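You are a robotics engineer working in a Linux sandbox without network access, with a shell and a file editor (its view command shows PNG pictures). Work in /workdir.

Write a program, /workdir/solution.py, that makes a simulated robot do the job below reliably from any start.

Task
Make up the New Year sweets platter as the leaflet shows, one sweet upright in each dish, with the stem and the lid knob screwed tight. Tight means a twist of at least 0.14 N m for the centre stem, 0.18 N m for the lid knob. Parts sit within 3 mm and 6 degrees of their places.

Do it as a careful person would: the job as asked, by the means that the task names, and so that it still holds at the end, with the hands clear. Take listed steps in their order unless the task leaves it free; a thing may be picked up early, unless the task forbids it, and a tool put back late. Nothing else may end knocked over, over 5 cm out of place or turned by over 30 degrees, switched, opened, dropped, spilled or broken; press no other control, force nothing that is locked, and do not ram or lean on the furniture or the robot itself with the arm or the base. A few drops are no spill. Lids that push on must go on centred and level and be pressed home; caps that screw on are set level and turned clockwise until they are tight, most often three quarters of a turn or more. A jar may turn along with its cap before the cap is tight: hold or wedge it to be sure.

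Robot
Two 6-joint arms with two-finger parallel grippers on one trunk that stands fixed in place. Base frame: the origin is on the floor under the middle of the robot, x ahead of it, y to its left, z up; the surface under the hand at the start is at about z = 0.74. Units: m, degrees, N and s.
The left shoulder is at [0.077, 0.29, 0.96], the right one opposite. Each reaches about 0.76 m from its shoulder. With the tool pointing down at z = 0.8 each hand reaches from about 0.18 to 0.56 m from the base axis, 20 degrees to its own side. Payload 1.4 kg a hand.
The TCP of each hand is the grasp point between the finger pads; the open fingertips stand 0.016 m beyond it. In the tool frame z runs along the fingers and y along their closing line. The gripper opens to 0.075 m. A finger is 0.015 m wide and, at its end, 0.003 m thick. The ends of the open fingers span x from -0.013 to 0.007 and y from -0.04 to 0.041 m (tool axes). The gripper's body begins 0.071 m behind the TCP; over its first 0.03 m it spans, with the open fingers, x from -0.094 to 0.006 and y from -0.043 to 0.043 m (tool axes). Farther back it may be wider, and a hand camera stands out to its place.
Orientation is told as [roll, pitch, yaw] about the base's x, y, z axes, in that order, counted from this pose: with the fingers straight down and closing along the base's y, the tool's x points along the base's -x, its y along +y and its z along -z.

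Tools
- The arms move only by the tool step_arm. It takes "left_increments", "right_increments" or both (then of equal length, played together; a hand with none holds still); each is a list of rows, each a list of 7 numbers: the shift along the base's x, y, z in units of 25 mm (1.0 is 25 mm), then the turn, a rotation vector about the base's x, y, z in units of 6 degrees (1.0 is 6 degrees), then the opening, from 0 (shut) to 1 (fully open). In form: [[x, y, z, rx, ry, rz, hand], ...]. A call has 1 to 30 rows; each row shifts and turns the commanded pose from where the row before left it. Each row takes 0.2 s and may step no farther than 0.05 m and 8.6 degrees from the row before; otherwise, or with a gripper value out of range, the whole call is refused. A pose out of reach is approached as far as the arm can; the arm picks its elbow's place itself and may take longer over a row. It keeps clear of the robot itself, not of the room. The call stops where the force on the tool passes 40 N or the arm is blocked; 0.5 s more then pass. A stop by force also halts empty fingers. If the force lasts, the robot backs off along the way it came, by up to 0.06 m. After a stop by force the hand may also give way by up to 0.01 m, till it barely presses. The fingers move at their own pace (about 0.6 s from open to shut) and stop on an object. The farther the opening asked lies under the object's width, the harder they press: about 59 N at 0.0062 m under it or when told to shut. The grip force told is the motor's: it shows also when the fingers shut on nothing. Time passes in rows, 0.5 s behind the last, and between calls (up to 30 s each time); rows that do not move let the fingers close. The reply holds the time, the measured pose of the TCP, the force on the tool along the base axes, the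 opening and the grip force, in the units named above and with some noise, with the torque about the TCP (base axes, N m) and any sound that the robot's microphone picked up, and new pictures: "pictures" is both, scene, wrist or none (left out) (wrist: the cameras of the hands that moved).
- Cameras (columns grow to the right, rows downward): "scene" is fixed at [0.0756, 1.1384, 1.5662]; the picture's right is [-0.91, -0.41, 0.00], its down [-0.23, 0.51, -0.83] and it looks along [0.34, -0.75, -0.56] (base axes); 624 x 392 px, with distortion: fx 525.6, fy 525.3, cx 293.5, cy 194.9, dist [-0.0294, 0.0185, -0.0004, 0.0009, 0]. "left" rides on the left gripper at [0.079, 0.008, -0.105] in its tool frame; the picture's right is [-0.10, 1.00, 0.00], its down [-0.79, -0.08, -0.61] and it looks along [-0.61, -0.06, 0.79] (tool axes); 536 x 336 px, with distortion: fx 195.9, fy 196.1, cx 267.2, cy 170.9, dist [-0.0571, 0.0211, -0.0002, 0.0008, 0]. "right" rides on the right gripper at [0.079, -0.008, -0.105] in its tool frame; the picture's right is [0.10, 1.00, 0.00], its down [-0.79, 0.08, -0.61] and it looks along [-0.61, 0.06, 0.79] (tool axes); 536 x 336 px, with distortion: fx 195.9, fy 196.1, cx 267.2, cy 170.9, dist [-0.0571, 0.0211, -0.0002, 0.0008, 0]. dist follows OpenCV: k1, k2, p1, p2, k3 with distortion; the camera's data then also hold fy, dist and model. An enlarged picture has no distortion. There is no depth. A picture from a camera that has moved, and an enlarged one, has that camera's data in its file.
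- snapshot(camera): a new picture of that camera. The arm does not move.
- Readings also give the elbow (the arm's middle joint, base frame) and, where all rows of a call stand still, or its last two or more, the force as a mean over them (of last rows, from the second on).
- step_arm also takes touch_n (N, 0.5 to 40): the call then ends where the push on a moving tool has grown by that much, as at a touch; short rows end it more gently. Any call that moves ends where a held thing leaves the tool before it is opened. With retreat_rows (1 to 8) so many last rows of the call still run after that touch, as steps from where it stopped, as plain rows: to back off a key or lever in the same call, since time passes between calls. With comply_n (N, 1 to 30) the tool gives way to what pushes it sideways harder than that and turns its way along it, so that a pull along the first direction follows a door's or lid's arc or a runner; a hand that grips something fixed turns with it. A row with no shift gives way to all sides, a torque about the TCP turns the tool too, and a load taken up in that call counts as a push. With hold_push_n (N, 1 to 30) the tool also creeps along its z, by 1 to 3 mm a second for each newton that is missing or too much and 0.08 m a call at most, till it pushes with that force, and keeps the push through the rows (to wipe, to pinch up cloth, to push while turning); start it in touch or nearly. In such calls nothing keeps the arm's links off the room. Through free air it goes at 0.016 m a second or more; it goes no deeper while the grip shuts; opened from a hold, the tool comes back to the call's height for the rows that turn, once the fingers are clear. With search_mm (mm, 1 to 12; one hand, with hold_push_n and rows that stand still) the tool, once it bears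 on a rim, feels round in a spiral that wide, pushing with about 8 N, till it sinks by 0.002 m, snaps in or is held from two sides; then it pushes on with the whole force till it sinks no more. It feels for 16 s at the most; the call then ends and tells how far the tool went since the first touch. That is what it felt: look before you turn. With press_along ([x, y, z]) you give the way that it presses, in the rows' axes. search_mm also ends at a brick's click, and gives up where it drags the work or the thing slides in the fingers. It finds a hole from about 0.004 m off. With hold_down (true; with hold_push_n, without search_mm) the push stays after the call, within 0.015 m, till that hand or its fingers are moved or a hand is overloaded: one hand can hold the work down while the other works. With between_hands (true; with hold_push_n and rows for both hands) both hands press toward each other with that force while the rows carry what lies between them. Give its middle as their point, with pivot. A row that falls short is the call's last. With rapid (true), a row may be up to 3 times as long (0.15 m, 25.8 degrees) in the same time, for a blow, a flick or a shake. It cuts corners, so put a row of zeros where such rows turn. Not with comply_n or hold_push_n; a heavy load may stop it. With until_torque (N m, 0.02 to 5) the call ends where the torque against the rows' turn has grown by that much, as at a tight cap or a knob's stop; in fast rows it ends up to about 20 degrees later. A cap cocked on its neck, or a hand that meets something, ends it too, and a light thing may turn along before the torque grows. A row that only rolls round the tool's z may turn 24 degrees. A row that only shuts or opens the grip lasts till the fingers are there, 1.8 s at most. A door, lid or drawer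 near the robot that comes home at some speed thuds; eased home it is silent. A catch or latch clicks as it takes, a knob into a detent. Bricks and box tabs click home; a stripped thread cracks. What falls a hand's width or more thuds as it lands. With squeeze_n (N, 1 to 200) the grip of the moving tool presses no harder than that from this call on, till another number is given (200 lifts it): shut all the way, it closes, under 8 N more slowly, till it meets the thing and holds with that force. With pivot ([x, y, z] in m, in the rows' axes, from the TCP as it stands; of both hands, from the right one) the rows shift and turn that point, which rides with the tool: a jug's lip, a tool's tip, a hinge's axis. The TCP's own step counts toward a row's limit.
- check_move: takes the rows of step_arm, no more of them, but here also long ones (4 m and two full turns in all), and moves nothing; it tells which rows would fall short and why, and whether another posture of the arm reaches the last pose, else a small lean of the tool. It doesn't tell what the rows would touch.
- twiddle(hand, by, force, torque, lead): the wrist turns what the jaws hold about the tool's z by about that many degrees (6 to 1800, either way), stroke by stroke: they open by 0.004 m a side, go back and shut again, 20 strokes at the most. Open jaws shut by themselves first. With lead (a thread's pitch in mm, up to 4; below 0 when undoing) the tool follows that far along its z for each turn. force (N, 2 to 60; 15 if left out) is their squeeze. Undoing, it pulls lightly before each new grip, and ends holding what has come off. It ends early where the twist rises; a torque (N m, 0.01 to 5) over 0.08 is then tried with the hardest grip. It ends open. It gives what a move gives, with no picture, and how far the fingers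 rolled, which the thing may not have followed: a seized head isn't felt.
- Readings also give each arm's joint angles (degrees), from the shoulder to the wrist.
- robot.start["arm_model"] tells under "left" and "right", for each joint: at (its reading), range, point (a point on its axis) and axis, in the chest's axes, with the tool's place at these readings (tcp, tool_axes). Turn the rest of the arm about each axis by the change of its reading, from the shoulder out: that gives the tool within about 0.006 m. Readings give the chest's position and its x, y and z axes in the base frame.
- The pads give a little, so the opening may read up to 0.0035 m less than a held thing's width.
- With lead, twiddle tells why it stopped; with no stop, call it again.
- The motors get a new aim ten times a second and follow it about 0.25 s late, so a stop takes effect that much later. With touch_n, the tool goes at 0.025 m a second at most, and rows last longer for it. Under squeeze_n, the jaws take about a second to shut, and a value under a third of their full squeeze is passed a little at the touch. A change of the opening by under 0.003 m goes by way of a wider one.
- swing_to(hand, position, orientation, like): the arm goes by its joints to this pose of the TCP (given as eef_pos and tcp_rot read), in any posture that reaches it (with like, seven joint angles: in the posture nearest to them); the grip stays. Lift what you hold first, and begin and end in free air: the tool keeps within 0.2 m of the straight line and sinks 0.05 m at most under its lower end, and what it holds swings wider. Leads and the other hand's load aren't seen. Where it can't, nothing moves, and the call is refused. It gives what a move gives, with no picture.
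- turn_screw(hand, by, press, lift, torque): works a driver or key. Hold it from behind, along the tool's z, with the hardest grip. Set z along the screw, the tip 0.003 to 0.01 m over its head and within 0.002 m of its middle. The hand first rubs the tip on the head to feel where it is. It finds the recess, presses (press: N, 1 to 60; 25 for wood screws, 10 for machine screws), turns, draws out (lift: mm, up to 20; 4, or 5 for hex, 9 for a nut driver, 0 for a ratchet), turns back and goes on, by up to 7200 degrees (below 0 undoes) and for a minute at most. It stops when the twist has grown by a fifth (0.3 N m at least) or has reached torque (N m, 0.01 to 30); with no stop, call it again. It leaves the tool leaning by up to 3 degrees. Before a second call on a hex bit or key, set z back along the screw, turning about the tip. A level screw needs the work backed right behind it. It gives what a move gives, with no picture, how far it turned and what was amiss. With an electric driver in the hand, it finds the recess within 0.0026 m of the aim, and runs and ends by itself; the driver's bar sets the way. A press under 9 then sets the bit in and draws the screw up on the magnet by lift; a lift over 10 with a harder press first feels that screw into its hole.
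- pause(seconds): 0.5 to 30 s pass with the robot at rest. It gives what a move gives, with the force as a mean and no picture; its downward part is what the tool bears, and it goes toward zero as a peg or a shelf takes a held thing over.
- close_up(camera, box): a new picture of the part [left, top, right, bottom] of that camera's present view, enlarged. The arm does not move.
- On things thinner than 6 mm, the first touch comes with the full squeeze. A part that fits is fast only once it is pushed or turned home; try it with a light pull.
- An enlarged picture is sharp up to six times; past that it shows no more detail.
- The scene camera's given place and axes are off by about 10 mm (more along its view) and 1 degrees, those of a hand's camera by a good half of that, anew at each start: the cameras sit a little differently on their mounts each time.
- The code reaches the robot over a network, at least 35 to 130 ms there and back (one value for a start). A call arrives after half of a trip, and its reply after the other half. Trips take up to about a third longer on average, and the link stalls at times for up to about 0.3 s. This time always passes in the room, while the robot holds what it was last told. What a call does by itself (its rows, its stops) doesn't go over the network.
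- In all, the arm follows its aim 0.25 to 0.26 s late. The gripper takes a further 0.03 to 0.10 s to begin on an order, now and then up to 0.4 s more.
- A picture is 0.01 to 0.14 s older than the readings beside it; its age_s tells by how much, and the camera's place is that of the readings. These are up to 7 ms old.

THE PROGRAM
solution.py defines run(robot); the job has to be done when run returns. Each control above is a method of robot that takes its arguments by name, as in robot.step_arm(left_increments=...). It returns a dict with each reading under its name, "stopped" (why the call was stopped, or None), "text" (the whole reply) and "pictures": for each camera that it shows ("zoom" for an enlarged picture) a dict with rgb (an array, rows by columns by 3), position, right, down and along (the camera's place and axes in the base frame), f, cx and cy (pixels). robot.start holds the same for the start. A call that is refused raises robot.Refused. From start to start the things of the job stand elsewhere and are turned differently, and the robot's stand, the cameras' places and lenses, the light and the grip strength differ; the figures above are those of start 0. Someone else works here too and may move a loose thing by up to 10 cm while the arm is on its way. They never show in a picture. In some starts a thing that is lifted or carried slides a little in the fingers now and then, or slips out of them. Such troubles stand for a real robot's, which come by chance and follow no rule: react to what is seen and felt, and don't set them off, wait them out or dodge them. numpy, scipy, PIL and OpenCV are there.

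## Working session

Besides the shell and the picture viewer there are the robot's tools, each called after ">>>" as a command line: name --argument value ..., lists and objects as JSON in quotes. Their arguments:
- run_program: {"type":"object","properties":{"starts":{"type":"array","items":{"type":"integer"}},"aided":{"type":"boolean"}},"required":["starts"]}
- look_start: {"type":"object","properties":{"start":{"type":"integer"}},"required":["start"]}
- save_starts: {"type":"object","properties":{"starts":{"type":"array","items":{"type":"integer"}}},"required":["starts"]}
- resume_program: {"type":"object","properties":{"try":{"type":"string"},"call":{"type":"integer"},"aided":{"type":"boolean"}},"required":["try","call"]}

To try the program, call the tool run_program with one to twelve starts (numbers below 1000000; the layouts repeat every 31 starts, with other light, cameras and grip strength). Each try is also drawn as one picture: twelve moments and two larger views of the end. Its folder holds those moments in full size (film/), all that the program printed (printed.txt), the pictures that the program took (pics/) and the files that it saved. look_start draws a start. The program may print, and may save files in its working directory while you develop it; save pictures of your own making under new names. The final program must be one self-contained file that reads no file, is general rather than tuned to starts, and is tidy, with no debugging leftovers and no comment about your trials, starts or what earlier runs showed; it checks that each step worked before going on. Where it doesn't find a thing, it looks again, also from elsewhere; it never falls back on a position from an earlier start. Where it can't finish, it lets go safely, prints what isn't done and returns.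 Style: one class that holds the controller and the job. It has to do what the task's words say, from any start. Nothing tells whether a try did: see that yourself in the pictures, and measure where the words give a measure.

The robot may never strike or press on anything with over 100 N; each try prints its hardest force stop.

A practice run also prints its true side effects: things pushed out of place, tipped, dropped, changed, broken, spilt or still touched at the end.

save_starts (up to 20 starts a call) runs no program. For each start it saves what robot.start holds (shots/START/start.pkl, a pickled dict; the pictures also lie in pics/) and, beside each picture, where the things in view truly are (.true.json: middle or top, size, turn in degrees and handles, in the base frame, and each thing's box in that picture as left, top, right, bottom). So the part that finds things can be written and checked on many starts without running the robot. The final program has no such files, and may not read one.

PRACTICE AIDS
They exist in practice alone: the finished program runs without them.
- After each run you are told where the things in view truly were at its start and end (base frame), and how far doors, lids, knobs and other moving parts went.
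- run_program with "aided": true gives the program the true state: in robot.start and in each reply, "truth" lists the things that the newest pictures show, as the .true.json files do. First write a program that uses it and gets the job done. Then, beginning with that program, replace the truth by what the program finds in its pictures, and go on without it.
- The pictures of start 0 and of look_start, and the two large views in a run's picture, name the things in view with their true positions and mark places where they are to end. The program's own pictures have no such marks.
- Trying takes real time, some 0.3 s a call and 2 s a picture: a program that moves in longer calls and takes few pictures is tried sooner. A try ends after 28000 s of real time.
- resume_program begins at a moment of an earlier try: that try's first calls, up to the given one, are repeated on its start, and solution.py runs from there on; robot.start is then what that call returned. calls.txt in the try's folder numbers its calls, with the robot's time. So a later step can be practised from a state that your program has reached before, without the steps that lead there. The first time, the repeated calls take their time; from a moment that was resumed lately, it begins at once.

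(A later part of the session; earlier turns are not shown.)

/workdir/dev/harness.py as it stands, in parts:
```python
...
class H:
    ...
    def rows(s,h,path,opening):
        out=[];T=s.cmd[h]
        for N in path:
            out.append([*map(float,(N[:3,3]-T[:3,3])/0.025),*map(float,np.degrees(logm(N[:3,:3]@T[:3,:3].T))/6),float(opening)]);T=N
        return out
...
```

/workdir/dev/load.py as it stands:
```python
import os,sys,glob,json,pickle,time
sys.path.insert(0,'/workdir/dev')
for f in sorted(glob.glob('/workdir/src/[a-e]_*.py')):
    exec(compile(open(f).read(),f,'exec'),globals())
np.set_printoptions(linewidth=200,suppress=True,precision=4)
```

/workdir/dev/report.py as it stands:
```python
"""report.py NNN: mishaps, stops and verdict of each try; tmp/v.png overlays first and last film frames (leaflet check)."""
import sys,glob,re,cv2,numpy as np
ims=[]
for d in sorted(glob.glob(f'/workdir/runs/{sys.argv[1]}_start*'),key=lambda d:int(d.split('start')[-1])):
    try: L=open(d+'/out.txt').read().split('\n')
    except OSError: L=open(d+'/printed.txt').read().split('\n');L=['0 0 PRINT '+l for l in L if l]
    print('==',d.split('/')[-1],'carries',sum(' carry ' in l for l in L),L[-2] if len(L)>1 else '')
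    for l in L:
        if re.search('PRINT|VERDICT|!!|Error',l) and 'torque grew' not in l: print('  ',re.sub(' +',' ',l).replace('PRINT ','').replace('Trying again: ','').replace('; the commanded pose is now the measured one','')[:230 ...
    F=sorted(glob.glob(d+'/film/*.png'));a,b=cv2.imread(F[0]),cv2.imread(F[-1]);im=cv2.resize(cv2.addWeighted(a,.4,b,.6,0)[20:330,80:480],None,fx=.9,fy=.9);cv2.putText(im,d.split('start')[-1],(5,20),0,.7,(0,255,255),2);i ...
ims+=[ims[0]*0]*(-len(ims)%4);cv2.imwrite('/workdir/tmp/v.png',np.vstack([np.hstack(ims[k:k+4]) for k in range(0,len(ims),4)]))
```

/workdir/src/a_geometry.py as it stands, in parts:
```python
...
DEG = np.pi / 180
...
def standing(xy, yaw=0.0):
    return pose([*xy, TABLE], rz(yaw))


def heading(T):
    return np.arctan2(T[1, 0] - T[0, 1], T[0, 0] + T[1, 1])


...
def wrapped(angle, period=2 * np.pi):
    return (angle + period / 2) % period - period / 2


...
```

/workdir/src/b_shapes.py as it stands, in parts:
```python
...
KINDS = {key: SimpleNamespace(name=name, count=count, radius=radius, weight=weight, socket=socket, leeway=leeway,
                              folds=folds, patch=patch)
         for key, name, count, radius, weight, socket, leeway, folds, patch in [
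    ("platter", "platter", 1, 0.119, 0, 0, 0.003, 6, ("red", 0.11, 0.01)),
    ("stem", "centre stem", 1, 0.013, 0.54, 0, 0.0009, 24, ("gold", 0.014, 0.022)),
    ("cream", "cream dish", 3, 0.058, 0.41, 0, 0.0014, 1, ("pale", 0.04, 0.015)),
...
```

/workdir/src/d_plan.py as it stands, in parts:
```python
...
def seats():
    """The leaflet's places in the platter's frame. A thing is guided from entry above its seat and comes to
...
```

View /workdir/runs/026_start26/film.png

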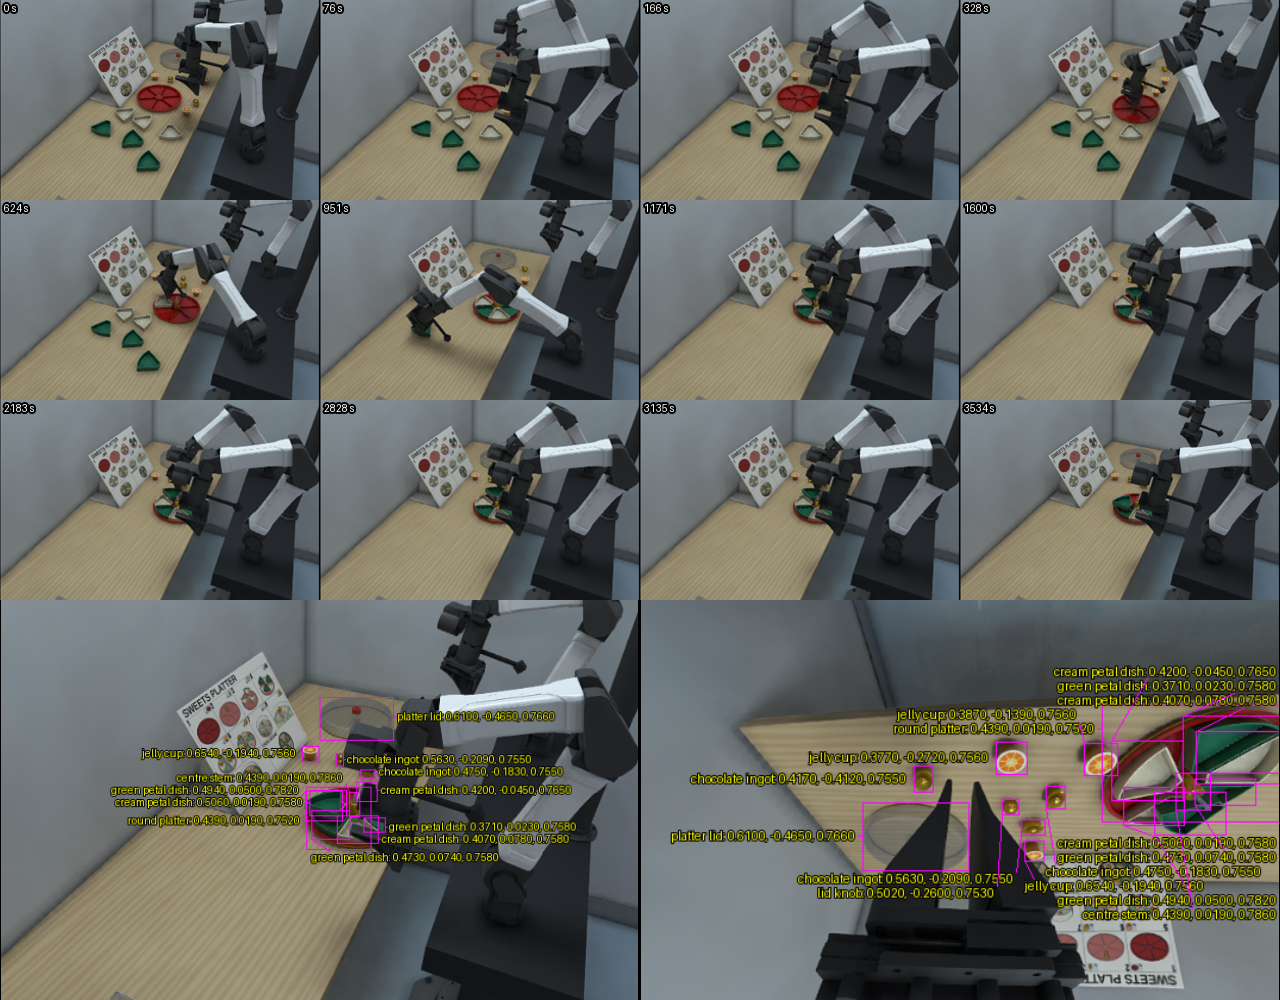

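```bash
cd /workdir && cat > dev/verdict.py <<'EOF'
"""verdict.py FILE: lines 'start: x y yaw | then 15 x "x y z yaw" (mm) in printout order' -> offsets from the seats"""
import sys
exec(open('/workdir/dev/load.py').read())
ORDER=['cream','jelly','green','ingot']*3+['lid','stem','knob']
ZOK=dict(cream=758,green=758,jelly=766,ingot=765,stem=786,lid=782,knob=821)
for line in open(sys.argv[1]):
    if ':' not in line: continue
    name,rest=line.split(':');rows=[list(map(float,r.split())) for r in rest.split(';')]
    p=rows[0];P=standing(np.array(p[:2])/1e3,wrapped((p[3]+90)*DEG,2*np.pi/3));T={}
    assert len(rows)==16,(name,len(rows))
    for k,r in zip(ORDER,rows[1:]): T.setdefault(k,[]).append(r)
    out=[];worst=0;bad=0
    for s in seats():
        G=P@s.T;t=min(T[s.kind],key=lambda t:np.hypot(*(np.array(t[:2])-G[:2,3]*1e3)))
        d=np.hypot(*(np.array(t[:2])-G[:2,3]*1e3));z=t[2]-ZOK[s.kind];f=KINDS[s.kind].folds
        y=0 if f==24 else wrapped(t[3]+(90 if s.kind in('cream','green') else 0)-heading(G)/DEG,360/f)
        b=d>3 or abs(z)>1.5 or abs(y)>6;bad+=b;worst=max(worst,d);out.append(f'{s.kind[:2]} {d:.1f}'+(f'/{y:.0f}' if abs(y)>2.5 else '')+(' BAD' if b else ''))
    print(name,'bad',bad,'worst %.1f'%worst,'|',', '.join(out))
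EOF
cat > tmp/end026.txt <<'EOF'
20: 411 34 752 -91; 478 32 758 -92; 483 32 766 -52; 446 91 758 -32; 448 95 765 147; 378 92 758 29; 377 97 766 151; 344 36 758 89; 445 -29 765 -154; 375 -23 758 148; 374 -27 766 107; 442 -25 758 -152; 340 35 765 -91; 411 34 782 146; 411 34 786 -12; 411 34 821 -12
21: 406 -28 752 -89; 472 -28 758 -89; 369 33 766 -65; 438 30 758 -30; 441 34 765 -28; 371 30 758 31; 371 -92 766 58; 339 -29 758 91; 442 -91 765 -150; 373 -86 758 151; 477 -27 766 12; 439 -85 758 -149; 334 -30 765 91; 405 -29 782 -152; 406 -28 786 125; 406 -28 821 48
22: 411 48 752 -87; 477 52 758 -87; 482 52 766 106; 440 108 758 -27; 450 -11 765 -150; 373 104 758 32; 370 108 766 -93; 343 46 758 93; 443 112 765 154; 379 -11 758 153; 377 -15 766 -165; 447 -8 758 -147; 338 44 765 -87; 410 47 782 118; 411 48 786 0; 411 48 821 180
23: 456 32 752 -95; 427 93 758 26; 425 97 766 -143; 494 87 758 -35; 385 38 765 87; 418 -22 758 146; 527 26 766 -4; 390 39 758 85; 497 91 765 147; 523 26 758 -95; 414 -27 766 -46; 484 -27 758 -155; 487 -34 765 25; 455 31 782 -86; 456 32 786 -43; 456 32 821 -69
24: 404 56 752 -91; 368 -1 758 149; 369 120 766 -74; 438 114 758 -31; 331 59 765 90; 471 56 758 -91; 475 54 766 28; 337 58 758 90; 442 117 765 -34; 370 114 758 29; 365 -6 766 133; 436 -3 758 -151; 438 -7 765 -152; 404 57 782 80; 404 56 786 121; 404 56 821 -128
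25: 439 5 752 -95; 411 65 758 25; 408 71 766 -92; 372 11 758 86; 471 -59 765 26; 400 -49 758 145; 398 -55 766 -68; 476 61 758 -35; 480 65 765 -34; 506 0 758 -95; 512 -2 766 -22; 467 -56 758 -154; 368 11 765 86; 438 5 782 164; 439 5 786 35; 439 5 821 -144
27: 427 -18 752 -92; 395 41 758 28; 394 45 766 -30; 458 -77 758 -152; 466 42 765 150; 390 -74 758 148; 499 -21 766 -20; 361 -14 758 88; 356 -16 765 -92; 495 -20 758 -93; 388 -78 766 116; 463 39 758 -33; 461 -81 765 29; 428 -17 782 25; 427 -18 786 94; 427 -18 821 1
28: 421 20 752 -90; 487 19 758 -91; 385 83 766 57; 354 22 758 90; 458 -41 765 -152; 388 78 758 30; 493 19 766 30; 455 77 758 -30; 459 81 765 150; 387 -37 758 150; 385 -43 766 -129; 455 -38 758 -150; 350 23 765 91; 421 20 782 18; 421 20 786 27; 421 20 821 -108
29: 424 45 752 -85; 491 49 758 -86; 496 51 766 -121; 452 104 758 -25; 352 38 765 97; 384 99 758 35; 382 102 766 -61; 356 39 758 95; 465 -14 765 -147; 394 -16 758 155; 393 -20 766 -69; 462 -11 758 -144; 452 109 765 -24; 423 44 782 -171; 424 45 786 -130; 424 45 821 119
30: 422 31 752 -90; 490 31 758 -91; 495 29 766 99; 455 89 758 -30; 350 29 765 -90; 388 89 758 30; 386 -32 766 -55; 355 32 758 90; 459 -32 765 30; 388 -27 758 150; 385 93 766 -161; 455 -26 758 -150; 459 92 765 -31; 422 30 782 -117; 422 31 786 16; 422 31 821 -71
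144: 420 37 752 -91; 387 95 758 29; 492 35 766 -51; 454 94 758 -32; 458 97 765 152; 487 35 758 -91; 385 101 766 129; 353 39 758 89; 456 -27 765 -150; 385 -20 758 148; 382 -26 766 100; 452 -21 758 -151; 348 39 765 -93; 419 37 782 -94; 420 37 786 115; 420 37 821 113
EOF
python3 dev/verdict.py tmp/end026.txt; python3 dev/report.py 026 >/dev/null; echo done
```

```text
20 bad 0 worst 1.7 | st 0.0, li 0.0, kn 0.0, cr 1.0, je 0.7, gr 0.7, in 0.7, cr 0.8, je 0.9, gr 1.0, in 1.0, cr 1.7, je 0.7, gr 1.5, in 0.9/-3
21 bad 0 worst 1.7 | st 0.0, li 1.4, kn 0.0, cr 1.3, je 1.0, gr 0.3, in 1.0, cr 1.2, je 0.7, gr 0.5, in 0.7, cr 0.8, je 1.0, gr 1.3, in 1.7
22 bad 0 worst 2.2 | st 0.0, li 1.4, kn 0.0, cr 0.7, je 0.9, gr 1.4, in 0.7, cr 1.8, je 1.8, gr 2.2, in 1.1, cr 1.8, je 1.7, gr 0.3, in 1.4/-3
23 bad 0 worst 1.4 | st 0.0, li 1.4, kn 0.0, cr 0.8, je 0.8, gr 0.5, in 0.3, cr 1.2, je 0.6, gr 1.2, in 0.8, cr 0.5, je 0.7, gr 1.3, in 0.9
24 bad 0 worst 2.0 | st 0.0, li 1.0, kn 0.0, cr 1.3, je 1.2, gr 1.0, in 1.2/-3, cr 1.8, je 1.0, gr 1.0, in 2.0, cr 1.7, je 1.9, gr 0.9, in 0.9
25 bad 0 worst 2.0 | st 0.0, li 1.0, kn 0.0, cr 1.1, je 1.5, gr 1.9, in 1.1, cr 0.3, je 0.9, gr 0.8, in 0.8, cr 1.0, je 1.1, gr 0.7, in 2.0
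27 bad 0 worst 1.8 | st 0.0, li 1.4, kn 0.0, cr 1.6, je 0.5, gr 1.0, in 1.4, cr 0.8, je 1.0, gr 1.7, in 1.1, cr 1.8, je 1.4, gr 0.4, in 0.6
28 bad 1 worst 3.2 | st 0.0, li 0.0, kn 0.0, cr 1.1, je 1.0, gr 1.0, in 2.4, cr 0.5, je 0.6, gr 2.1, in 3.2 BAD, cr 1.0, je 0.6, gr 0.9, in 1.7
29 bad 0 worst 2.7 | st 0.0, li 1.4, kn 0.0, cr 1.9, je 0.4, gr 1.3, in 2.7, cr 1.9, je 2.1, gr 1.8, in 0.8, cr 2.0, je 0.6, gr 1.5, in 0.3
30 bad 0 worst 2.2 | st 0.0, li 1.0, kn 0.0, cr 1.5, je 2.2, gr 0.5, in 1.7, cr 0.9, je 1.1, gr 1.1, in 2.0, cr 0.9, je 0.6, gr 0.6, in 1.2
144 bad 0 worst 1.9 | st 0.0, li 1.0, kn 0.0, cr 1.0, je 0.7, gr 0.3, in 1.9/3, cr 0.8, je 1.0, gr 1.0, in 0.7, cr 0.7, je 1.6, gr 0.3, in 1.5
done
```

```bash
cd /workdir && wc -l src/*.py && cat src/e_*.py | sed -n 1,420p
```

```text
  269 src/a_geometry.py
  204 src/b_shapes.py
  271 src/c_vision.py
  116 src/d_plan.py
  980 src/e_job.py
 1840 total
# ---------------------------------------------------------------- the job

ORDER = ("stem", "cream", "green", "jelly", "ingot", "lid", "knob")
TWISTS = dict(stem=0.40, knob=0.44)  # as read, which includes some 0.15 N m of the wrist's friction
HOVER, STROKE = 0.05, 50 * DEG
# Where to try in turn for a seat that is missed, in units of the thing's leeway.
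ASIDES = [np.zeros(3)] * 2 + [out * rz((turn + step) * DEG)[:, 0] for out, turn in ((1.5, 0), (2.6, 30), (3, 0))
                              for step in (0, 180, 120, 300, 60, 240)]
REACHES = (1, 0.54, 0.5, 0.46, 0.42, 0.36)
PLATTER_HANDY = np.array([0.41, 0.03])
TCP, PAD = np.zeros(3), np.array([0, 0, 0.012])
# For the left hand: x, y, height over the table, yaw, tilt. The right hand mirrors them.
PARKING = (0.25, 0.335, 0.22, 10, 10)
LOOKOUTS = [(0.30, 0.14, 0.23, -10, 10), (0.42, 0.08, 0.16, -75, 10), (0.44, 0.12, 0.16, 20, 25),
            (0.45, 0.22, 0.18, -30, 40), (0.48, 0.33, 0.20, 15, 35), (0.34, 0.34, 0.20, 55, 15),
            (0.46, 0.30, 0.15, -70, 0), (0.30, 0.30, 0.16, -15, -5)]
LEAST_MATCH = dict(platter=0.4, cream=0.5, green=0.5, jelly=0.5, ingot=0.35, stem=0.35, lid=0.35, knob=0.35)


class Job:
    """Raises RuntimeError for a mishap that another try may mend, LookupError where none can."""

    def __init__(self, robot):
        self.robot, self.arms, self.seats = robot, {}, seats()
        for side in SIDES:
            T, picture = read_pose(robot.start, side), robot.start["pictures"][side]
            self.arms[side] = SimpleNamespace(
                side=side, aim=T, q=read_joints(robot.start, side), play=np.zeros(6), opening=0.075, width=0.075,
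                twist=0.0, thing=None, held=None, taken=None, misjudged=None, move=None, parked=False,
                errors=ERROR_MEANS.copy(), expected=ERROR_MEANS.copy(), doubt=np.diag(ERROR_SPREADS ** 2),
                mount=inverse(T) @ camera_pose(picture), lens=lens_of(picture))
        self.things = [SimpleNamespace(number=number, kind=kind, T=None, lost=True, seated=None, done=False,
                                       tight=False, tried=[], misfits=0)
                       for number, kind in enumerate(k for k in KINDS for _ in range(KINDS[k].count))]
        self.platter, self.table, self.room = self.things[0], None, np.full(MAP_SIZE, TABLE, np.float32)
        self.note(robot.start)

    # ------------------------------------------------------------ moving an arm

    def note(self, reply):
        for side, arm in self.arms.items():
            q = read_joints(reply, side)
            arm.play = np.clip(arm.play - (q - arm.q), -PLAY, PLAY)
            arm.q, arm.width, arm.twist = q, reply[side + "_grip_width"], reply[side + "_ft_torque"][2]

    def bent(self, arm, q):
        """What the gears make of these joint readings, coming from the present ones."""
        return q + np.clip(arm.play - (q - arm.q), -PLAY, PLAY) + GIVE * gravity_torques(arm.side, q)

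    def tool(self, arm, q=None):
        return true_tool(arm.side, self.bent(arm, arm.q if q is None else q), arm.errors)

    def order_for(self, arm, q):
        """The pose to command so that the arm, with its sag and its load, is drawn toward these joint angles."""
        load = KINDS[arm.thing.kind].weight if arm.thing else 0
        return on_grid(forward(arm.side, q - SAG + pushing(arm.side, q, load * UP)))

    def ease(self, arm):
        """Commands the pose that the arm has, so that the commanded pose is known again."""
        arm.aim = self.order_for(arm, arm.q)
        try:
            self.note(self.robot.swing_to(hand=arm.side, position=arm.aim[:3, 3].tolist(),
                                          orientation=angles_of(arm.aim).tolist(),
                                          like=np.insert(arm.q / DEG, 2, 0).tolist()))
        except self.robot.Refused:
            arm.aim = forward(arm.side, arm.q)

    def send(self, arm, aims, may_stop=False, **options):
        """Gives the arm these joint aims in turn. Tells why it stopped, if it may and did."""
        rows = []
        for q in aims:
            start, step = arm.aim, step_between(arm.aim, self.order_for(arm, q))
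            parts = int(max(np.linalg.norm(step[:3]) / 0.049, np.linalg.norm(step[3:]) / (8.5 * DEG))) + 1
            for k in range(parts):
                before, arm.aim = arm.aim, on_grid(moved(start, step * (k + 1) / parts))
                row = step_between(before, arm.aim) / np.repeat([0.025, 6 * DEG], 3)
                rows.append([*row.tolist(), float(arm.opening / 0.075)])
        fell_short = False
        for k in range(0, len(rows), 30):
            reply = self.robot.step_arm(**{arm.side + "_increments": rows[k:k + 30]}, **options)
            self.note(reply)
            fell_short |= "out of reach" in reply["text"]
            if reply["stopped"]:
                self.ease(arm)
                if may_stop:
                    return reply["stopped"]
                raise RuntimeError(reply["stopped"])
        if fell_short:
            self.ease(arm)

    def leading(self, arm, path):
        """Aims that lead the joints along a path by as much as their friction holds them back."""
        return [q + friction_lag(arm.side, q) * np.clip((q - before) * len(path) / (0.1 * DEG), -1, 1)
                for before, q in zip([arm.q, *path], path)]

    def follow(self, arm, path):
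        """Takes the joints along a path."""
        path = np.vstack([np.linspace(a, b, int(np.abs(b - a)[:5].max() / (6 * DEG)) + 2)[1:]
                          for a, b in zip([arm.q, *path], path)])
        aims, steps, play = self.leading(arm, path), np.diff([arm.q, *path], axis=0), arm.play
        self.send(arm, aims + aims[-1:] * 2)
        for step in steps:
            play = np.clip(play - step, -PLAY, PLAY)
        arm.play = np.where(np.abs(steps).sum(0) > 2 * DEG, play, arm.play)

    def shift(self, arm, q):
        """Takes the joints to angles near their present ones."""
        self.follow(arm, np.linspace(arm.q, q, int(np.abs(q - arm.q).max() / (2 * DEG)) + 4)[1:])

    def glide(self, arm, T, pace):
        start = self.tool(arm)
        step = step_between(start, T)
        count = int(max(np.linalg.norm(step[:3]) / pace, np.linalg.norm(step[3:]) / (6 * DEG))) + 1
        self.follow(arm, [readings_for(arm.side, moved(start, step * (k + 1) / count), arm.errors)
                          for k in range(count)])

    def travel(self, arm, T):
        """Goes to T, with the other arm out of the way."""
        for other in self.arms.values():
            if other is not arm and not other.parked:
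                self.park(other)
        self.ease(arm)
        self.cross(arm, T)
        arm.parked = False

    def cross(self, arm, T):
        """Goes to T over the things on the table, drawn in as far as the leaflet and the arm's reach demand."""
        points = hand_points(max(arm.opening, arm.width))
        if arm.thing:
            points = np.vstack([points, apply(arm.held, body_points(arm.thing.kind))])
        ground, berth = height_map(self.resting(), 0.02), cv2.dilate(self.room, np.ones((23, 23)))

        def fault(P):
            wanted, got = apply(P, points), apply(self.tool(arm, readings_for(arm.side, P, arm.errors)), points)
            return max(0, -clearance(berth, wanted)) + max(0, np.abs(got - wanted).max() - 0.006)

        ways = (arched(sweep(arm.side, self.tool(arm), T, reach), points, ground) for reach in REACHES)
        way = min(ways, key=lambda way: sum(map(fault, way)))
        path = [readings_for(arm.side, P, arm.errors) for P in way + [T]]
        self.follow(arm, path)
        if np.abs(arm.q - path[-1]).max() > 15 * DEG:
            raise RuntimeError(f"the {arm.side} arm doesn't get to its place")

    def posture(self, arm, x, y, height, yaw, tilt):
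        s = SIDES[arm.side]
        return pose([x, s * y, TABLE + height], tool_axes(s * yaw * DEG, tilt * DEG))

    def park(self, arm):
        self.cross(arm, self.posture(arm, *PARKING))
        arm.parked = True

    def grip(self, arm, opening, squeeze=None):
        self.send(arm, [arm.q])
        arm.opening, options = opening, {"squeeze_n": squeeze} if squeeze else {}
        row = [0.0] * 6 + [float(opening / 0.075)]
        self.note(self.robot.step_arm(**{arm.side + "_increments": [row, row]}, **options))

    # ------------------------------------------------------------ fine moves
    # A joint comes to rest a little off its aim, and sticks when it is to turn by a small angle. So a
    # fine move turns few joints while the rest stand still, and starts from what the readings tell.

    def rates(self, arm, q, point):
        return jacobian(arm.side, q + arm.errors[:6], point - arm.errors[12:15])

    def solved(self, arm, q, point, goal, joints):
        """q with these joints turned so that a point of the tool comes as near to goal as they can bring it."""
        q = q.copy()
        for _ in range(6):
            here = apply(self.tool(arm, q), point)
            q[joints] += np.linalg.lstsq(self.rates(arm, q, here)[:3, joints], goal - here, rcond=None)[0]
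        return np.clip(q, JOINT_LOW + 1.5 * DEG, JOINT_HIGH - 1.5 * DEG)

    def over(self, arm, T, point, height):
        """The joint readings from which a plunge by this height ends in the tool pose T."""
        return self.solved(arm, readings_for(arm.side, T, arm.errors), point, apply(raised(T, height), point),
                           [0, *PLUNGERS])

    def trim(self, arm, point, goal, within, joint, others=PLUNGERS):
        """Turns one joint until the others, turned later, can bring a point of the tool within this of goal."""
        extra = 0.0
        for _ in range(5):
            q, before = self.solved(arm, arm.q, point, goal, [joint, *others]), arm.q
            change = (q - before) * np.eye(6)[joint]
            if np.linalg.norm(apply(self.tool(arm, q), point) - apply(self.tool(arm, q - change), point)) < within:
                return
            self.shift(arm, before + change + extra * np.sign(change))
            extra = extra + 0.15 * DEG if (arm.q - before)[joint] / change[joint] < 0.3 else 0.0

    def align(self, arm, T, point, height):
        """Gets ready for a plunge by this height that ends in the tool pose T. Tells whether the arm had to swing."""
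        q, before = self.over(arm, T, point, height), arm.q
        if (np.abs(q - arm.q) > np.array([0.5, 1.5, 0.7, 2.5, 1.0, 0.5]) * DEG).any():
            self.shift(arm, q)
        self.trim(arm, point, apply(T, point), 0.0025, 0)
        self.trim(arm, point, apply(T, point), 0.001, 4)
        return abs(arm.q[0] - before[0]) > 0.15 * DEG

    def plunge(self, arm, point, goal):
        """Takes a point of the tool straight down or up to goal, or onto what lies between, by the
        shoulder and the wrist's pitch alone. Tells where the point got to."""
        start, path = apply(self.tool(arm), point), [arm.q]
        for share in np.linspace(0, 1, int(abs(goal[2] - start[2]) / 0.0035) + 3)[1:]:
            place = start + (goal - start) * np.minimum(1, share * np.array([2.5, 2.5, 1]))
            path.append(self.solved(arm, path[-1], point, place, PLUNGERS))
        aims = self.leading(arm, path[1:])
        self.send(arm, aims + aims[-1:])
        return apply(self.tool(arm), point)

    def lift(self, arm, height):
        self.plunge(arm, TCP, raised(self.tool(arm), height)[:3, 3])

    def descend(self, arm, T, thing):
        """Plunges the open fingers to the pose T round a thing, and sets them true if they end well off it."""
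        goal = apply(T, PAD)
        if self.plunge(arm, PAD, goal)[2] < goal[2] + 0.007:
            for joint, others in ((3, [1, 4]), (4, [1]), (1, [])):
                self.trim(arm, PAD, goal, 0.002, joint, others)
        if np.linalg.norm(apply(self.tool(arm), PAD) - goal) > 0.005:
            self.lose(thing, "doesn't let the fingers down")

    def land(self, arm, point, goal, depth):
        """Sets a point of the held thing true just over goal. Then the shoulder alone nods, so that the point
        passes through goal and goes deeper by depth, if nothing is in the way. Tells how far it sank below goal.
        The wrist's roll, where it points the right way, sets a round thing more finely than its pitch does."""
        kind = KINDS[arm.thing.kind]
        self.plunge(arm, point, goal + 0.0045 * UP)
        first = 5 if kind.folds == 24 and abs(arm.q[5]) > 35 * DEG else 3
        self.trim(arm, point, goal, 0.4 * kind.leeway, first, [1, 4])
        self.trim(arm, point, goal, 0.4 * kind.leeway, 4, [1])
        q = self.solved(arm, arm.q, point, goal, [1])
        self.follow(arm, np.linspace(arm.q, q - SHOULDER * depth / self.rates(arm, q, goal)[2, 1], 8)[1:])
        return goal[2] - apply(self.tool(arm), point)[2]

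    def wrist_path(self, arm, poses):
        """Joint angles that turn the tool through these poses while the shoulder and the elbow stand still."""
        q, path, joints = arm.q.copy(), [], [0, 3, 4, 5]
        weight = 1 / np.array([0.0003, 0.0003, 0.003, 1.5 * DEG, 1.5 * DEG, DEG])
        for T in poses:
            for _ in range(3):
                now = self.tool(arm, q)
                J = self.rates(arm, q, now[:3, 3])[:, joints]
                q[joints] += np.linalg.lstsq(J * weight[:, None], step_between(now, T) * weight, rcond=None)[0]
            path.append(q.copy())
        return path

    # ------------------------------------------------------------ seeing

    def resting(self, *but):
        held = [arm.thing for arm in self.arms.values()]
        return [t for t in self.things if not t.lost and not any(t is other for other in (*held, *but))]

    def ground(self, margin, *but):
        return np.maximum(self.room, height_map(self.resting(*but), margin))

    def set_camera(self, view):
        view.tool = true_tool(view.arm.side, view.bent, view.arm.errors)
        view.T = view.tool @ moved(view.arm.mount, view.arm.errors[6:12])

    def view_of(self, arm, picture):
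        view = SimpleNamespace(
            arm=arm, image=cv2.GaussianBlur(np.float32(picture["rgb"]), (0, 0), 0.6),
            bent=self.bent(arm, joints_at(arm.side, camera_pose(picture) @ inverse(arm.mount))), **lens_of(picture))
        self.set_camera(view)
        view.free = beside_hand(view, view.tool, arm.width)
        return view

    def look(self, arm, around=None):
        """A picture from the arm's camera: the whole of it, or enlarged round these points."""
        if around is None:
            return self.view_of(arm, self.robot.snapshot(camera=arm.side)["pictures"][arm.side])
        whole = SimpleNamespace(T=self.tool(arm) @ moved(arm.mount, arm.errors[6:12]), **arm.lens)
        pixels = project(whole, around)
        box = np.r_[np.clip(pixels.min(0) - 12, 0, whole.size - 60), np.clip(pixels.max(0) + 12, 60, whole.size)]
        return self.view_of(arm, self.robot.close_up(camera=arm.side, box=box.astype(int).tolist())["pictures"]["zoom"])

    def parts(self, thing):
        dishes = [(t.kind, t.seated) for t in self.things if t.kind in DISHES and t.done]
        return alone(thing.kind) + (dishes if thing is self.platter else [])

    def cover(self, view, but):
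        """For each pixel, the height of the top of the other things that lie there."""
        bodies = [apply(t.T, body_points(t.kind)) for t in self.resting(but) if t.kind not in ("platter", "lid")]
        if view.arm.thing and view.arm.thing is not but and view.arm.thing.kind != "lid":
            bodies.append(apply(view.tool @ view.arm.held, body_points(view.arm.thing.kind)))
        cover = np.zeros(view.image.shape[:2], np.float32)
        for points in sorted(bodies, key=lambda p: p[:, 2].max()):
            if ((points - view.T[:3, 3]) @ view.T[:3, 2]).min() > 0.03:
                paint(view, cover, points, float(points[:, 2].max()), 1)
        return cover

    def measure(self, view, thing, T, spread, reach, turns=(0,)):
        """The fit of a thing within about reach of T, or None if the picture doesn't show it there."""
        parts = self.parts(thing)
        if sample(view.free, project(view, apply(T, body_points(thing.kind)))[None]).mean() < 0.25:
            return None
        cover = self.cover(view, thing)
        best = fit(view, parts, T, spread, 0.003, cover)
        if best.match < 0.92:
            best = max(best, fit_nearby(view, parts, T, turns, reach, spread, cover) or best, key=lambda f: f.match)
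        if thing.kind in SMALL and share_of(view, "red", apply(best.T, ring(0.007, 0.018))) > 0.6:
            return None
        return best if best.match > LEAST_MATCH[thing.kind] and best.shown > 0.25 else None

    def sightings(self, view, reach, farthest):
        """Sightings of the things that stand on the table itself."""
        self.set_camera(view)
        found = []
        for thing in self.resting():
            if thing.T[2, 3] == TABLE and np.linalg.norm(thing.T[:3, 3] - view.T[:3, 3]) < farthest:
                lean = 0.001 if thing.kind in SMALL else 0.02
                turns = [a + b for a in ((0, 120, 240) if thing.kind in DISHES else (0,))
                         for b in ((-10, 0, 10) if KINDS[thing.kind].folds < 24 else (0,))]
                fitted = self.measure(view, thing, thing.T, [0.006] * 3 + [lean, lean, yaw_spread(thing.kind)],
                                      reach, np.array(turns) * DEG)
                found += [sighting(view, thing, fitted)] if fitted else []
        return found

    def adjust(self, sightings, keep):
        """Solves for the arms' errors and the places of the things on the table that suit these sightings best."""
        slots = {side: np.arange(17) + 17 * k for k, side in enumerate(self.arms)}
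        things = {s.thing.number: s.thing for s in sightings}
        slots.update({number: np.arange(3) + 34 + 3 * k for k, number in enumerate(things)})
        for tolerance in (1e4, 300, 30, 12, 12):
            H, b = np.eye(34 + 3 * len(things)) * 10, np.zeros(34 + 3 * len(things))
            for side, arm in self.arms.items():
                H[np.ix_(slots[side], slots[side])] = np.linalg.inv(arm.doubt)
                b[slots[side]] = np.linalg.solve(arm.doubt, arm.expected - arm.errors)
            for s in sightings:
                self.set_camera(s.view)
                arm, seen, axes = s.view.arm, s.view.T @ s.T, np.kron(np.eye(2), s.view.T[:3, :3])
                miss, weight = step_between(seen, s.thing.T), axes @ s.weight @ axes.T
                weight /= 1 + miss @ weight @ miss / tolerance
                J = np.hstack([sensitivity(arm.side, s.view.bent, arm.errors, arm.mount, s.thing.T[:3, 3]),
                               -np.eye(6)[:, [0, 1, 5]]])
                at = np.r_[slots[arm.side], slots[s.thing.number]]
                H[np.ix_(at, at)] += J.T @ weight @ J
                b[at] += J.T @ weight @ miss
            step = np.linalg.solve(H, b)
            for side, arm in self.arms.items():
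                arm.errors = arm.errors + step[slots[side]]
            for number, thing in things.items():
                x, y, yaw = step[slots[number]]
                thing.T = standing(thing.T[:2, 3] + [x, y], heading(thing.T) + yaw * (KINDS[thing.kind].folds < 24))
        for side, arm in self.arms.items() if keep else ():
            arm.expected, arm.doubt = arm.errors, np.linalg.inv(H)[np.ix_(slots[side], slots[side])]
        for thing in self.things:
            thing.T = thing.T if thing.seated is None else self.platter.T @ thing.seated

    def refresh(self, view, reach=0.012):
        """Updates what this picture shows of the things on the table and of the arm's errors. Tells what was seen."""
        view.arm.doubt = view.arm.doubt + np.diag(ERROR_DRIFTS ** 2)
        found = self.sightings(view, reach, 0.36)
        self.adjust(found, keep=True)
        self.set_camera(view)
        return {s.thing.number for s in found}

    def check_fingers(self, arm):
        """Finds the camera's seat on the hand from the outline of the open fingers."""
        view = self.look(arm, apply(self.tool(arm), np.vstack(finger_lumps(0.075, 2))))
        view.free = np.pad(np.ones(np.subtract(view.free.shape, 4), np.float32), 2)
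        fingers = alone("fingers")
        guesses = [pose(view.tool[:3, 3] + d * view.T[:3, 2], view.tool[:3, :3]) for d in (-0.012, 0, 0.012)]
        fitted = max((fit(view, fingers, T, [0.008] * 3 + [0.012] * 3, 0.007) for T in guesses), key=lambda f: f.match)
        if fitted.match > 0.5:
            J = sensitivity(arm.side, view.bent, arm.errors, arm.mount, fitted.T[:3, 3]) * (np.arange(17) // 6 == 1)
            noise = np.linalg.inv(fitted.information + np.eye(6)) + np.diag(np.square([0.0005] * 3 + [0.01] * 3))
            gain = arm.doubt @ J.T @ np.linalg.inv(J @ arm.doubt @ J.T + noise)
            arm.expected = arm.errors = arm.errors + gain @ step_between(fitted.T, view.tool)
            arm.doubt = arm.doubt - gain @ J @ arm.doubt

    def platter_in(self, view, near, reach):
        """The platter's fit, from a guess that may be well off, also in height."""
        parts = self.parts(self.platter)
        guesses = [moved(near, np.array([0, 0, z, 0, 0, a * DEG])) for z in (-0.02, 0, 0.02) for a in (-15, 0, 15)]
        T, _ = search(view, parts, guesses, reach, 0.003)
        for slack in (0.008, 0.003):
            fitted = fit(view, parts, T, [0.02] * 3 + [0.08, 0.08, 0.2], slack)
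            T = fitted.T
        return fitted if fitted.match > 0.5 and fitted.shown > 0.35 else None

    def survey(self):
        """Looks the table over with both hands, which also tells their errors."""
        views = []
        for arm in self.arms.values():
            self.ease(arm)
        for arm in self.arms.values():
            for k, lookout in enumerate(LOOKOUTS):
                self.travel(arm, self.posture(arm, *lookout))
                if k in (0, 5):
                    self.check_fingers(arm)
                views.append(self.look(arm))
        self.make_out(views)
        self.find_lost()
        feet = np.vstack([apply(t.T, body_points(t.kind)) for t in self.things])
        self.table = cv2.convexHull(np.float32(feet[:, :2]))
        return True

    def make_out(self, views):
        """Finds the platter in the views, then by its help the rest, and from all of it the arms' errors."""
        found = []
        for view in views:
            self.set_camera(view)
            fits = [self.platter_in(view, pose(place), 0.05) for place in patches(view, "platter")[:1]]
            found += [(view, f) for f in fits if f and abs(heading(f.T)) < 30 * DEG]
        if not found:
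            raise LookupError("no platter in sight")
        self.platter.T, self.platter.lost = standing(np.median([f.T[:2, 3] for _, f in found], axis=0)), False
        self.adjust([sighting(view, self.platter, f) for view, f in found], keep=False)
        self.room = leaflet_room(self.leaflet_in(views))
        seen = [(kind, f) for view in views for kind in ORDER for f in candidates(view, kind, self.room)]
        votes = [sum(g.match ** 8 for other, g in seen if other == kind and apart(f.T, g.T) < 0.015
                     and abs(wrapped(heading(f.T) - heading(g.T), 2 * np.pi / KINDS[kind].folds)) < 20 * DEG)
                 + 0.1 * f.match for kind, f in seen]
        for k in np.argsort(votes)[::-1]:
            kind, f = seen[k]
            missing = [t for t in self.things if t.kind == kind and t.lost]
            gaps = [apart(f.T, t.T) - 0.5 * (KINDS[kind].radius + KINDS[t.kind].radius) for t in self.resting()]
            if missing and votes[k] > 0.25 and min(gaps) > 0.02:
                missing[0].T, missing[0].lost = standing(f.T[:2, 3], heading(f.T)), False
        for reach, keep in ((0.012, False), (0.004, True)):
```

```bash
cd /workdir && cat src/e_*.py | sed -n 420,720p
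```

```text
        for reach, keep in ((0.012, False), (0.004, True)):
            self.adjust([s for view in views for s in self.sightings(view, reach, 0.5)], keep)
        self.room = leaflet_room(self.leaflet_in(views))

    def leaflet_in(self, views):
        """The place of the leaflet's foot, which lies behind the platter."""
        guess, information, pull = standing(self.platter.T[:2, 3] + [0.155, 0]), np.eye(2) / 0.01 ** 2, np.zeros(2)
        for view in views:
            self.set_camera(view)
            f = fit(view, alone("leaflet"), guess, [0.01, 0.01] + [1e-4] * 4, 0.015, self.cover(view, None))
            if f.match > 0.4:
                information += f.information[:2, :2]
                pull += f.information[:2, :2] @ (f.T - guess)[:2, 3]
        return standing(guess[:2, 3] + np.linalg.solve(information, pull))

    def lookouts_round(self, near):
        """Arms and poses from which to look at a place from several sides, the near ones first."""
        arm = min(self.arms.values(), key=lambda arm: apart(near, pose(arm_base(arm.side))) + 0.08 * arm.parked)
        swing, far = bearing(arm.side, near), apart(near, pose(arm_base(arm.side)))
        tilt, ground = np.clip(150 * (far - 0.33), 0, 40) * DEG, self.ground(0.02)
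        for (height, back), roll in product(((0.12, 0.01), (0.18, 0.08)), (0, 65, -65)):
            out = np.clip(far - back - height * np.tan(tilt), 0.2, 0.56)
            place = arm_base(arm.side)[:2] + out * rz(swing)[:2, 0]
            T = pose([*place, TABLE + height], tool_axes(swing, tilt) @ rz(roll * DEG))
            if self.strain(arm, T, hand_points(0.075), ground, 0) < np.inf:
                yield arm, T

    def look_from(self, arm, T):
        arm.opening = arm.opening if arm.thing else 0.075
        self.travel(arm, T)
        view = self.look(arm)
        self.refresh(view)
        return view

    def find(self, thing):
        """Looks for a thing that is lost: first round its last place, then all over the table."""
        tried = []
        everywhere = [(arm, self.posture(arm, *lookout)) for arm in self.arms.values() for lookout in LOOKOUTS]
        for arm, T in ([] if thing.T is None else [*self.lookouts_round(thing.T)]) + everywhere:
            view = self.look_from(arm, T)
            if thing is self.platter:
                self.regain_platter(view)
            for place in self.leads(view, thing) if thing.lost and thing is not self.platter else ():
                if thing.lost and sum(np.linalg.norm(place - other) < 0.03 for other in tried) < 2:
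                    tried.append(place)
                    self.examine(thing, place)
            if not thing.lost:
                return
        raise LookupError(f"a {KINDS[thing.kind].name} is not to be found")

    def find_lost(self):
        for thing in self.things:
            if thing.lost:
                self.find(thing)

    def regain_platter(self, view):
        fitted = self.platter_in(view, self.platter.T, 0.12)
        self.platter.lost = not fitted
        if fitted:
            self.platter.T = standing(fitted.T[:2, 3], heading(fitted.T))

    def leads(self, view, thing):
        """The places where a picture or its last pose suggest this thing's middle, the likeliest first."""
        kind = thing.kind
        fits = candidates(view, kind, self.room)
        for place, lean in product(places_of(view, kind, self.room) if kind in SMALL else (), LEANS.get(kind, ())):
            guesses = [lying(kind, place + 0.018 * UP, yaw * DEG, lean * DEG) for yaw in range(0, 360, 20)]
            fits.append(fit(view, alone(kind), search(view, alone(kind), guesses, 0.012)[0], [0.005] * 3 + [0.2] * 3))
        found = [(f.match, apply(f.T, middle_of(kind))) for f in fits if f.shown > 0.4 and f.match > 0.55]
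        if thing.T is not None:
            last = apply(thing.T, middle_of(kind))
            found = [(0.6, last), *((match - 1.5 * np.linalg.norm(place - last), place) for match, place in found)]
        return [place for _, place in sorted(found, key=lambda item: -item[0]) if self.vacant(place, kind, 0.028)]

    def vacant(self, place, kind, berth):
        """Whether a place is this far from the middle of each known thing of about the size of this kind."""
        return all(np.linalg.norm(apply(t.T, middle_of(t.kind)) - place) > berth
                   for t in self.resting(self.platter) if (t.kind in SMALL) == (kind in SMALL))

    def examine(self, thing, place):
        """Looks at a place from several sides, to learn whether the thing is there, and how it stands or lies."""
        kind, views = thing.kind, []
        for arm, T in [*self.lookouts_round(pose(place))][:3]:
            self.look_from(arm, T)
            views.append(self.look(arm, place + (KINDS[kind].radius + 0.03) * np.vstack([np.eye(3), -np.eye(3)])))
        for view in views:
            self.set_camera(view)
        if views:
            T, match = attitude(views, [self.cover(view, thing) for view in views], kind, place)
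            bare = heights(height_map(self.resting(), 0), apply(T, body_points(kind))).max() < TABLE + 0.001
            rest = settled(kind, T, bare)
            if (match > (0.65 if kind in DISHES else 0.5) and abs(rest[2, 3] - T[2, 3]) < 0.02
                    and self.vacant(apply(T, middle_of(kind)), kind, 0.018)):
                thing.T, thing.lost = rest, False

    def lose(self, thing, why):
        thing.lost = True
        raise RuntimeError(f"the {KINDS[thing.kind].name} {why}")

    # ------------------------------------------------------------ planning

    def strain(self, arm, T, hand, ground, rise=HOVER):
        """How awkward it is to come down to this tool pose; inf if it is out of reach, or if the hand would meet
        the ground, the trunk or the parked other hand."""
        room, elbow = np.inf, np.inf
        if apart(T, pose(arm_base(arm.side))) > 0.8:
            return np.inf
        for P in (T, raised(T, rise)):
            q = rough_readings(arm.side, P, arm.errors)
            room, elbow = min(room, joint_room(q)), min(elbow, q[2])
            if room < 5 * DEG:
                return np.inf
        if clearance(ground, apply(T, hand)) < 0.001:
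            return np.inf
        x, y, z = apply(forward(arm.side, q), hand).T
        if x.min() < TRUNK_FRONT or ((x < 0.43) & (SIDES[arm.side] * y < -0.21) & (z > TABLE + 0.14)).any():
            return np.inf
        return max(0, 55 - elbow / DEG) / 25 + max(0, 15 - room / DEG) / 10

    def stances(self, kind, T, ground, leaving, among=None):
        """For each arm and grasp that can take a thing at T (or leave it there): the strain, and T turned to suit."""
        folds, found = 1 if kind == "platter" else KINDS[kind].folds, {}
        turned = np.array([T @ pose(R=rz(2 * np.pi * k / folds)) for k in range(folds)])
        rise = 0.085 if kind == "lid" and leaving else HOVER
        if among is None:
            fallen = kind in SMALL and lean_of(T) > 12 * DEG
            among = product(self.arms, [k for k, grasp in enumerate(GRASPS[kind]) if grasp.tumbling == fallen])
        for side, number in among:
            grasp, ways = GRASPS[kind][number], []
            tools = turned @ grasp.tool
            for k in np.flatnonzero((np.abs(tools[:, 2, 1]) < 0.55) & (tools[:, 2, 2] < -0.55)):
                roll = abs(wrapped(heading(tools[k, :3, :3] @ DOWN) - bearing(side, T)))
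                strain = self.strain(self.arms[side], tools[k], grasp.hands[leaving], ground, rise)
                strain += 0.5 * abs(roll - 65 * DEG) if leaving and folds == 24 else 0.1 * roll
                ways.append((strain + 2 * abs(tools[k, 2, 1]), k))
            strain, k = min(ways, default=(np.inf, 0))
            if strain < np.inf:
                found[side, number] = strain + grasp.drawback / 2, turned[k]
        return found

    def joined(self, thing, takes, leaves, seat=None):
        """The easiest move that takes a thing in one of these ways and leaves it in one of those, if there is any."""
        moves = [SimpleNamespace(strain=takes[key][0] + leaves[key][0] + thing.tried.count(key), key=key,
                                 arm=self.arms[key[0]], grasp=GRASPS[thing.kind][key[1]], thing=thing, seat=seat,
                                 source=takes[key][1], goal=leaves[key][1])
                 for key in takes if key in leaves]
        return min(moves, key=lambda move: move.strain, default=None)

    def free_spots(self, thing, near, ground):
        """Well-spread places for a thing where the table is known to be and to be bare, the nearest first."""
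        radius, spots = KINDS[thing.kind].radius, []
        bare = cv2.distanceTransform(np.uint8(ground < TABLE + 0.001), cv2.DIST_L2, 5) * CELL
        grid = np.mgrid[0.24:0.62:0.015, -0.5:0.55:0.015].reshape(2, -1).T
        for xy in grid[np.argsort(np.linalg.norm(grid - near, axis=1))]:
            if (heights(bare, xy) > radius + 0.015 and cv2.pointPolygonTest(self.table, tuple(xy), True) > 0.6 * radius
                    and all(np.linalg.norm(xy - other) > 0.05 for other in spots)):
                spots.append(xy)
        return spots[:14]

    def next_move(self, things):
        """The next move of one of these things: onto a seat or, where no grasp does that, to a spot on the way.
        The hand stays steep at the seat if it can, since its camera judges distances badly at a slant."""
        kind = things[0].kind
        astray = [t for t in things if apart(t.T, self.platter.T) < PLATTER_RADIUS + KINDS[kind].radius / 2][:1]
        things, ground = astray or things, self.ground(0.002, *astray)
        takes = [self.stances(kind, t.T, self.ground(0.003, t), False)
                 or self.stances(kind, t.T, self.ground(0, t), False, None if astray else ()) for t in things]
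        free = [seat for seat in self.seats if seat.kind == kind and not seat.thing]
        ways = [self.stances(kind, self.platter.T @ seat.T, ground, True) for seat in free]
        for tilt in (25 * DEG, 90 * DEG):
            leaves = [{key: way[key] for key in way if GRASPS[kind][key[1]].tilt < tilt} for way in ways]
            direct = [[m for m in (self.joined(t, take, leave, seat) for t, take in zip(things, takes)) if m]
                      for seat, leave in zip(free, leaves)]
            moves = min(filter(None, direct), key=len, default=None) or self.first_legs(things, takes, leaves)
            if moves:
                return min(moves, key=lambda move: move.strain)

    def first_legs(self, things, takes, leaves):
        """Moves to spots on the table from which a second move goes on to a seat, with the strain of both."""
        kind, moves = things[0].kind, []
        turns = {1: range(0, 360, 20), 2: range(0, 180, 30)}.get(KINDS[kind].folds, [0])
        for thing, take in zip(things, takes):
            ground = self.ground(0.005, thing)
            spots = self.free_spots(thing, self.platter.T[:2, 3] - [0.08, 0], ground) if take and any(leaves) else []
            for spot in (standing(xy, yaw * DEG) for xy, yaw in product(spots, turns)):
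                there = self.joined(thing, take, self.stances(kind, spot, ground, True, take))
                onward = [self.joined(thing, self.stances(kind, spot, ground, False, leave), leave)
                          for leave in (leaves if there else ())]
                if any(onward):
                    there.strain += min(move.strain for move in onward if move)
                    moves.append(there)
        return moves

    # ------------------------------------------------------------ handling

    def approach(self, arm, thing, stance):
        """Comes over a tool pose, given in the thing's frame, and looks at the thing from there."""
        before = thing.T
        self.travel(arm, self.tool(arm, self.over(arm, before @ stance, PAD, HOVER)))
        self.look_after(self.look(arm), thing)
        if np.abs(step_between(before, thing.T) / np.repeat([0.012, 12 * DEG], 3)).max() > 1:
            raise RuntimeError(f"the {KINDS[thing.kind].name} has been moved")

    def pick(self, move):
        arm, thing, grasp = move.arm, move.thing, move.grasp
        arm.opening, arm.move, thing.T = grasp.openings[0], move, move.source
        self.approach(arm, thing, grasp.tool)
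        stance = thing.T @ grasp.tool
        self.align(arm, stance, PAD, HOVER)
        self.descend(arm, stance, thing)
        self.grip(arm, 0, grasp.squeeze)
        if not -0.0028 < arm.width - grasp.width < 0.0035:
            self.lose(thing, "is not between the fingers")
        off = apply(inverse(stance), self.tool(arm)[:3, 3]) * [1, 0, 1]
        arm.thing, arm.held = thing, inverse(stance @ pose(off)) @ thing.T
        arm.taken = arm.held

    def look_after(self, view, thing):
        """Updates a thing's pose from a picture that ought to show it."""
        seen = self.refresh(view)
        if thing.T[2, 3] != TABLE:
            kind = thing.kind
            rise, lean = (0.0005, 0.02) if kind in SWEETS else (0.001, 0.04) if kind in SMALL else (0.004, 0.1)
            spread = [0.004, 0.004, rise, lean, lean, yaw_spread(kind, thing.T)]
            fitted = self.measure(view, thing, thing.T, spread, 0.012)
            if fitted:
                thing.T, seen = fitted.T, {thing.number}
        if thing.number not in seen:
            self.lose(thing, "is not where it was")

    def check_hold(self, arm):
        """Measures how the thing sits in the fingers, which leave it free only in their own plane."""
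        thing, dish = arm.thing, arm.thing.kind in DISHES
        if not -0.0028 < arm.width - arm.move.grasp.width < 0.0035:
            raise RuntimeError(f"the {KINDS[thing.kind].name} has slipped in the fingers")
        view = self.look(arm, apply(self.tool(arm) @ arm.held, 1.15 * body_points(thing.kind)))
        T, leeway = view.tool @ arm.taken, 0.003 if thing.kind in SMALL else 0.005
        spread = [leeway] * 3 + [10 * leeway] * 2 + [yaw_spread(thing.kind) / 3]
        fitted = self.measure(view, thing, view.tool @ arm.held, spread, 0.008)
        if fitted:
            axes = turning_about(view.tool[:3, 3], T[:3, 3]) @ np.kron(np.eye(2), view.tool[:3, :3])
            miss = step_between(T, fitted.T)
            doubt = doubt_of(view, thing.kind, fitted, 0.02 if dish else 0.03 if thing.kind == "ingot" else 0.007)
            for slid in (1, 2, 4):
                give = [0.002 * slid, 0.0006 if dish else 0.0004, 0.002 * slid, 0.03, 0.04 * slid, 0.03]
                prior = axes @ np.diag(np.square(give)) @ axes.T
                if miss @ np.linalg.solve(prior + doubt, miss) < 10:
                    break
            arm.held = inverse(view.tool) @ moved(T, prior @ np.linalg.solve(prior + doubt, miss))

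    def put(self, arm, goal, seat=None):
        """Takes the held thing over its goal, looks at both, and lowers it."""
        thing, kind, place = arm.thing, KINDS[arm.thing.kind], inverse(self.platter.T) @ goal
        height, socket = max((seat.entry if seat else 0) + 0.018, 0.034), kind.socket * UP
        self.travel(arm, self.tool(arm, self.over(arm, goal @ inverse(arm.held), apply(arm.held, socket), height)))
        arm.misjudged = None
        for aside in ASIDES[:None if thing.kind in TWISTS else 8]:
            for _ in range(3):
                if seat:
                    self.look_after(self.look(arm), self.platter)
                    goal = self.platter.T @ place
                self.check_hold(arm)
                if not self.align(arm, goal @ inverse(arm.held), apply(arm.held, socket), height) or not seat:
                    break
            point, home = apply(arm.held, socket), apply(goal, socket)
            if self.lower(arm, point, home, seat, rz(bearing(arm.side, goal)) @ aside * kind.leeway):
                self.release(arm, goal)
                return
            self.plunge(arm, point, home + height * UP)
        raise RuntimeError(f"the {kind.name} doesn't go in")

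    def lower(self, arm, point, home, seat, aside):
        """Takes a point of the held thing home, through its seat's mouth if there is one. Tells whether it went."""
        if not seat or seat.kind in SWEETS:
            end = self.plunge(arm, point, home - 0.002 * UP)
            if seat and np.linalg.norm((end - home)[:2]) > 0.001:
                self.land(arm, point, np.r_[home[:2], end[2]], 0.0012)
            return True
        mouth = home + seat.entry * UP + aside
        if seat.kind in DISHES:
            return self.land(arm, point, mouth, 0.006) > 0.003 and self.land(arm, point, home, 0.0025) > -0.004
        point = point if arm.misjudged is None else point + arm.misjudged
        sank = self.land(arm, point, mouth, 0.008)
        if sank > 0.003:
            return self.plunge(arm, point, home + (seat.rest - 0.004) * UP)[2] < mouth[2] - 0.0045
        if arm.misjudged is None:
            # A touch before its time shows that the thing lies farther along the camera's ray than it seemed.
            ray, up = point - arm.mount[:3, 3], self.tool(arm)[2, :3]
            arm.misjudged = (0.6 * ray / (ray @ up) + 0.4 * up) * np.clip(sank - 0.0012, -0.005, 0.002)
        return False

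    def release(self, arm, T):
        """Leaves the held thing, which is at about T, and lifts the hand off it."""
        thing = arm.thing
        self.grip(arm, arm.move.grasp.openings[1])
        thing.T, arm.thing = T, None
        self.lift(arm, HOVER)

    def carry(self, move):
        arm, thing, seat = move.arm, move.thing, move.seat
        place = inverse(self.platter.T) @ move.goal
```

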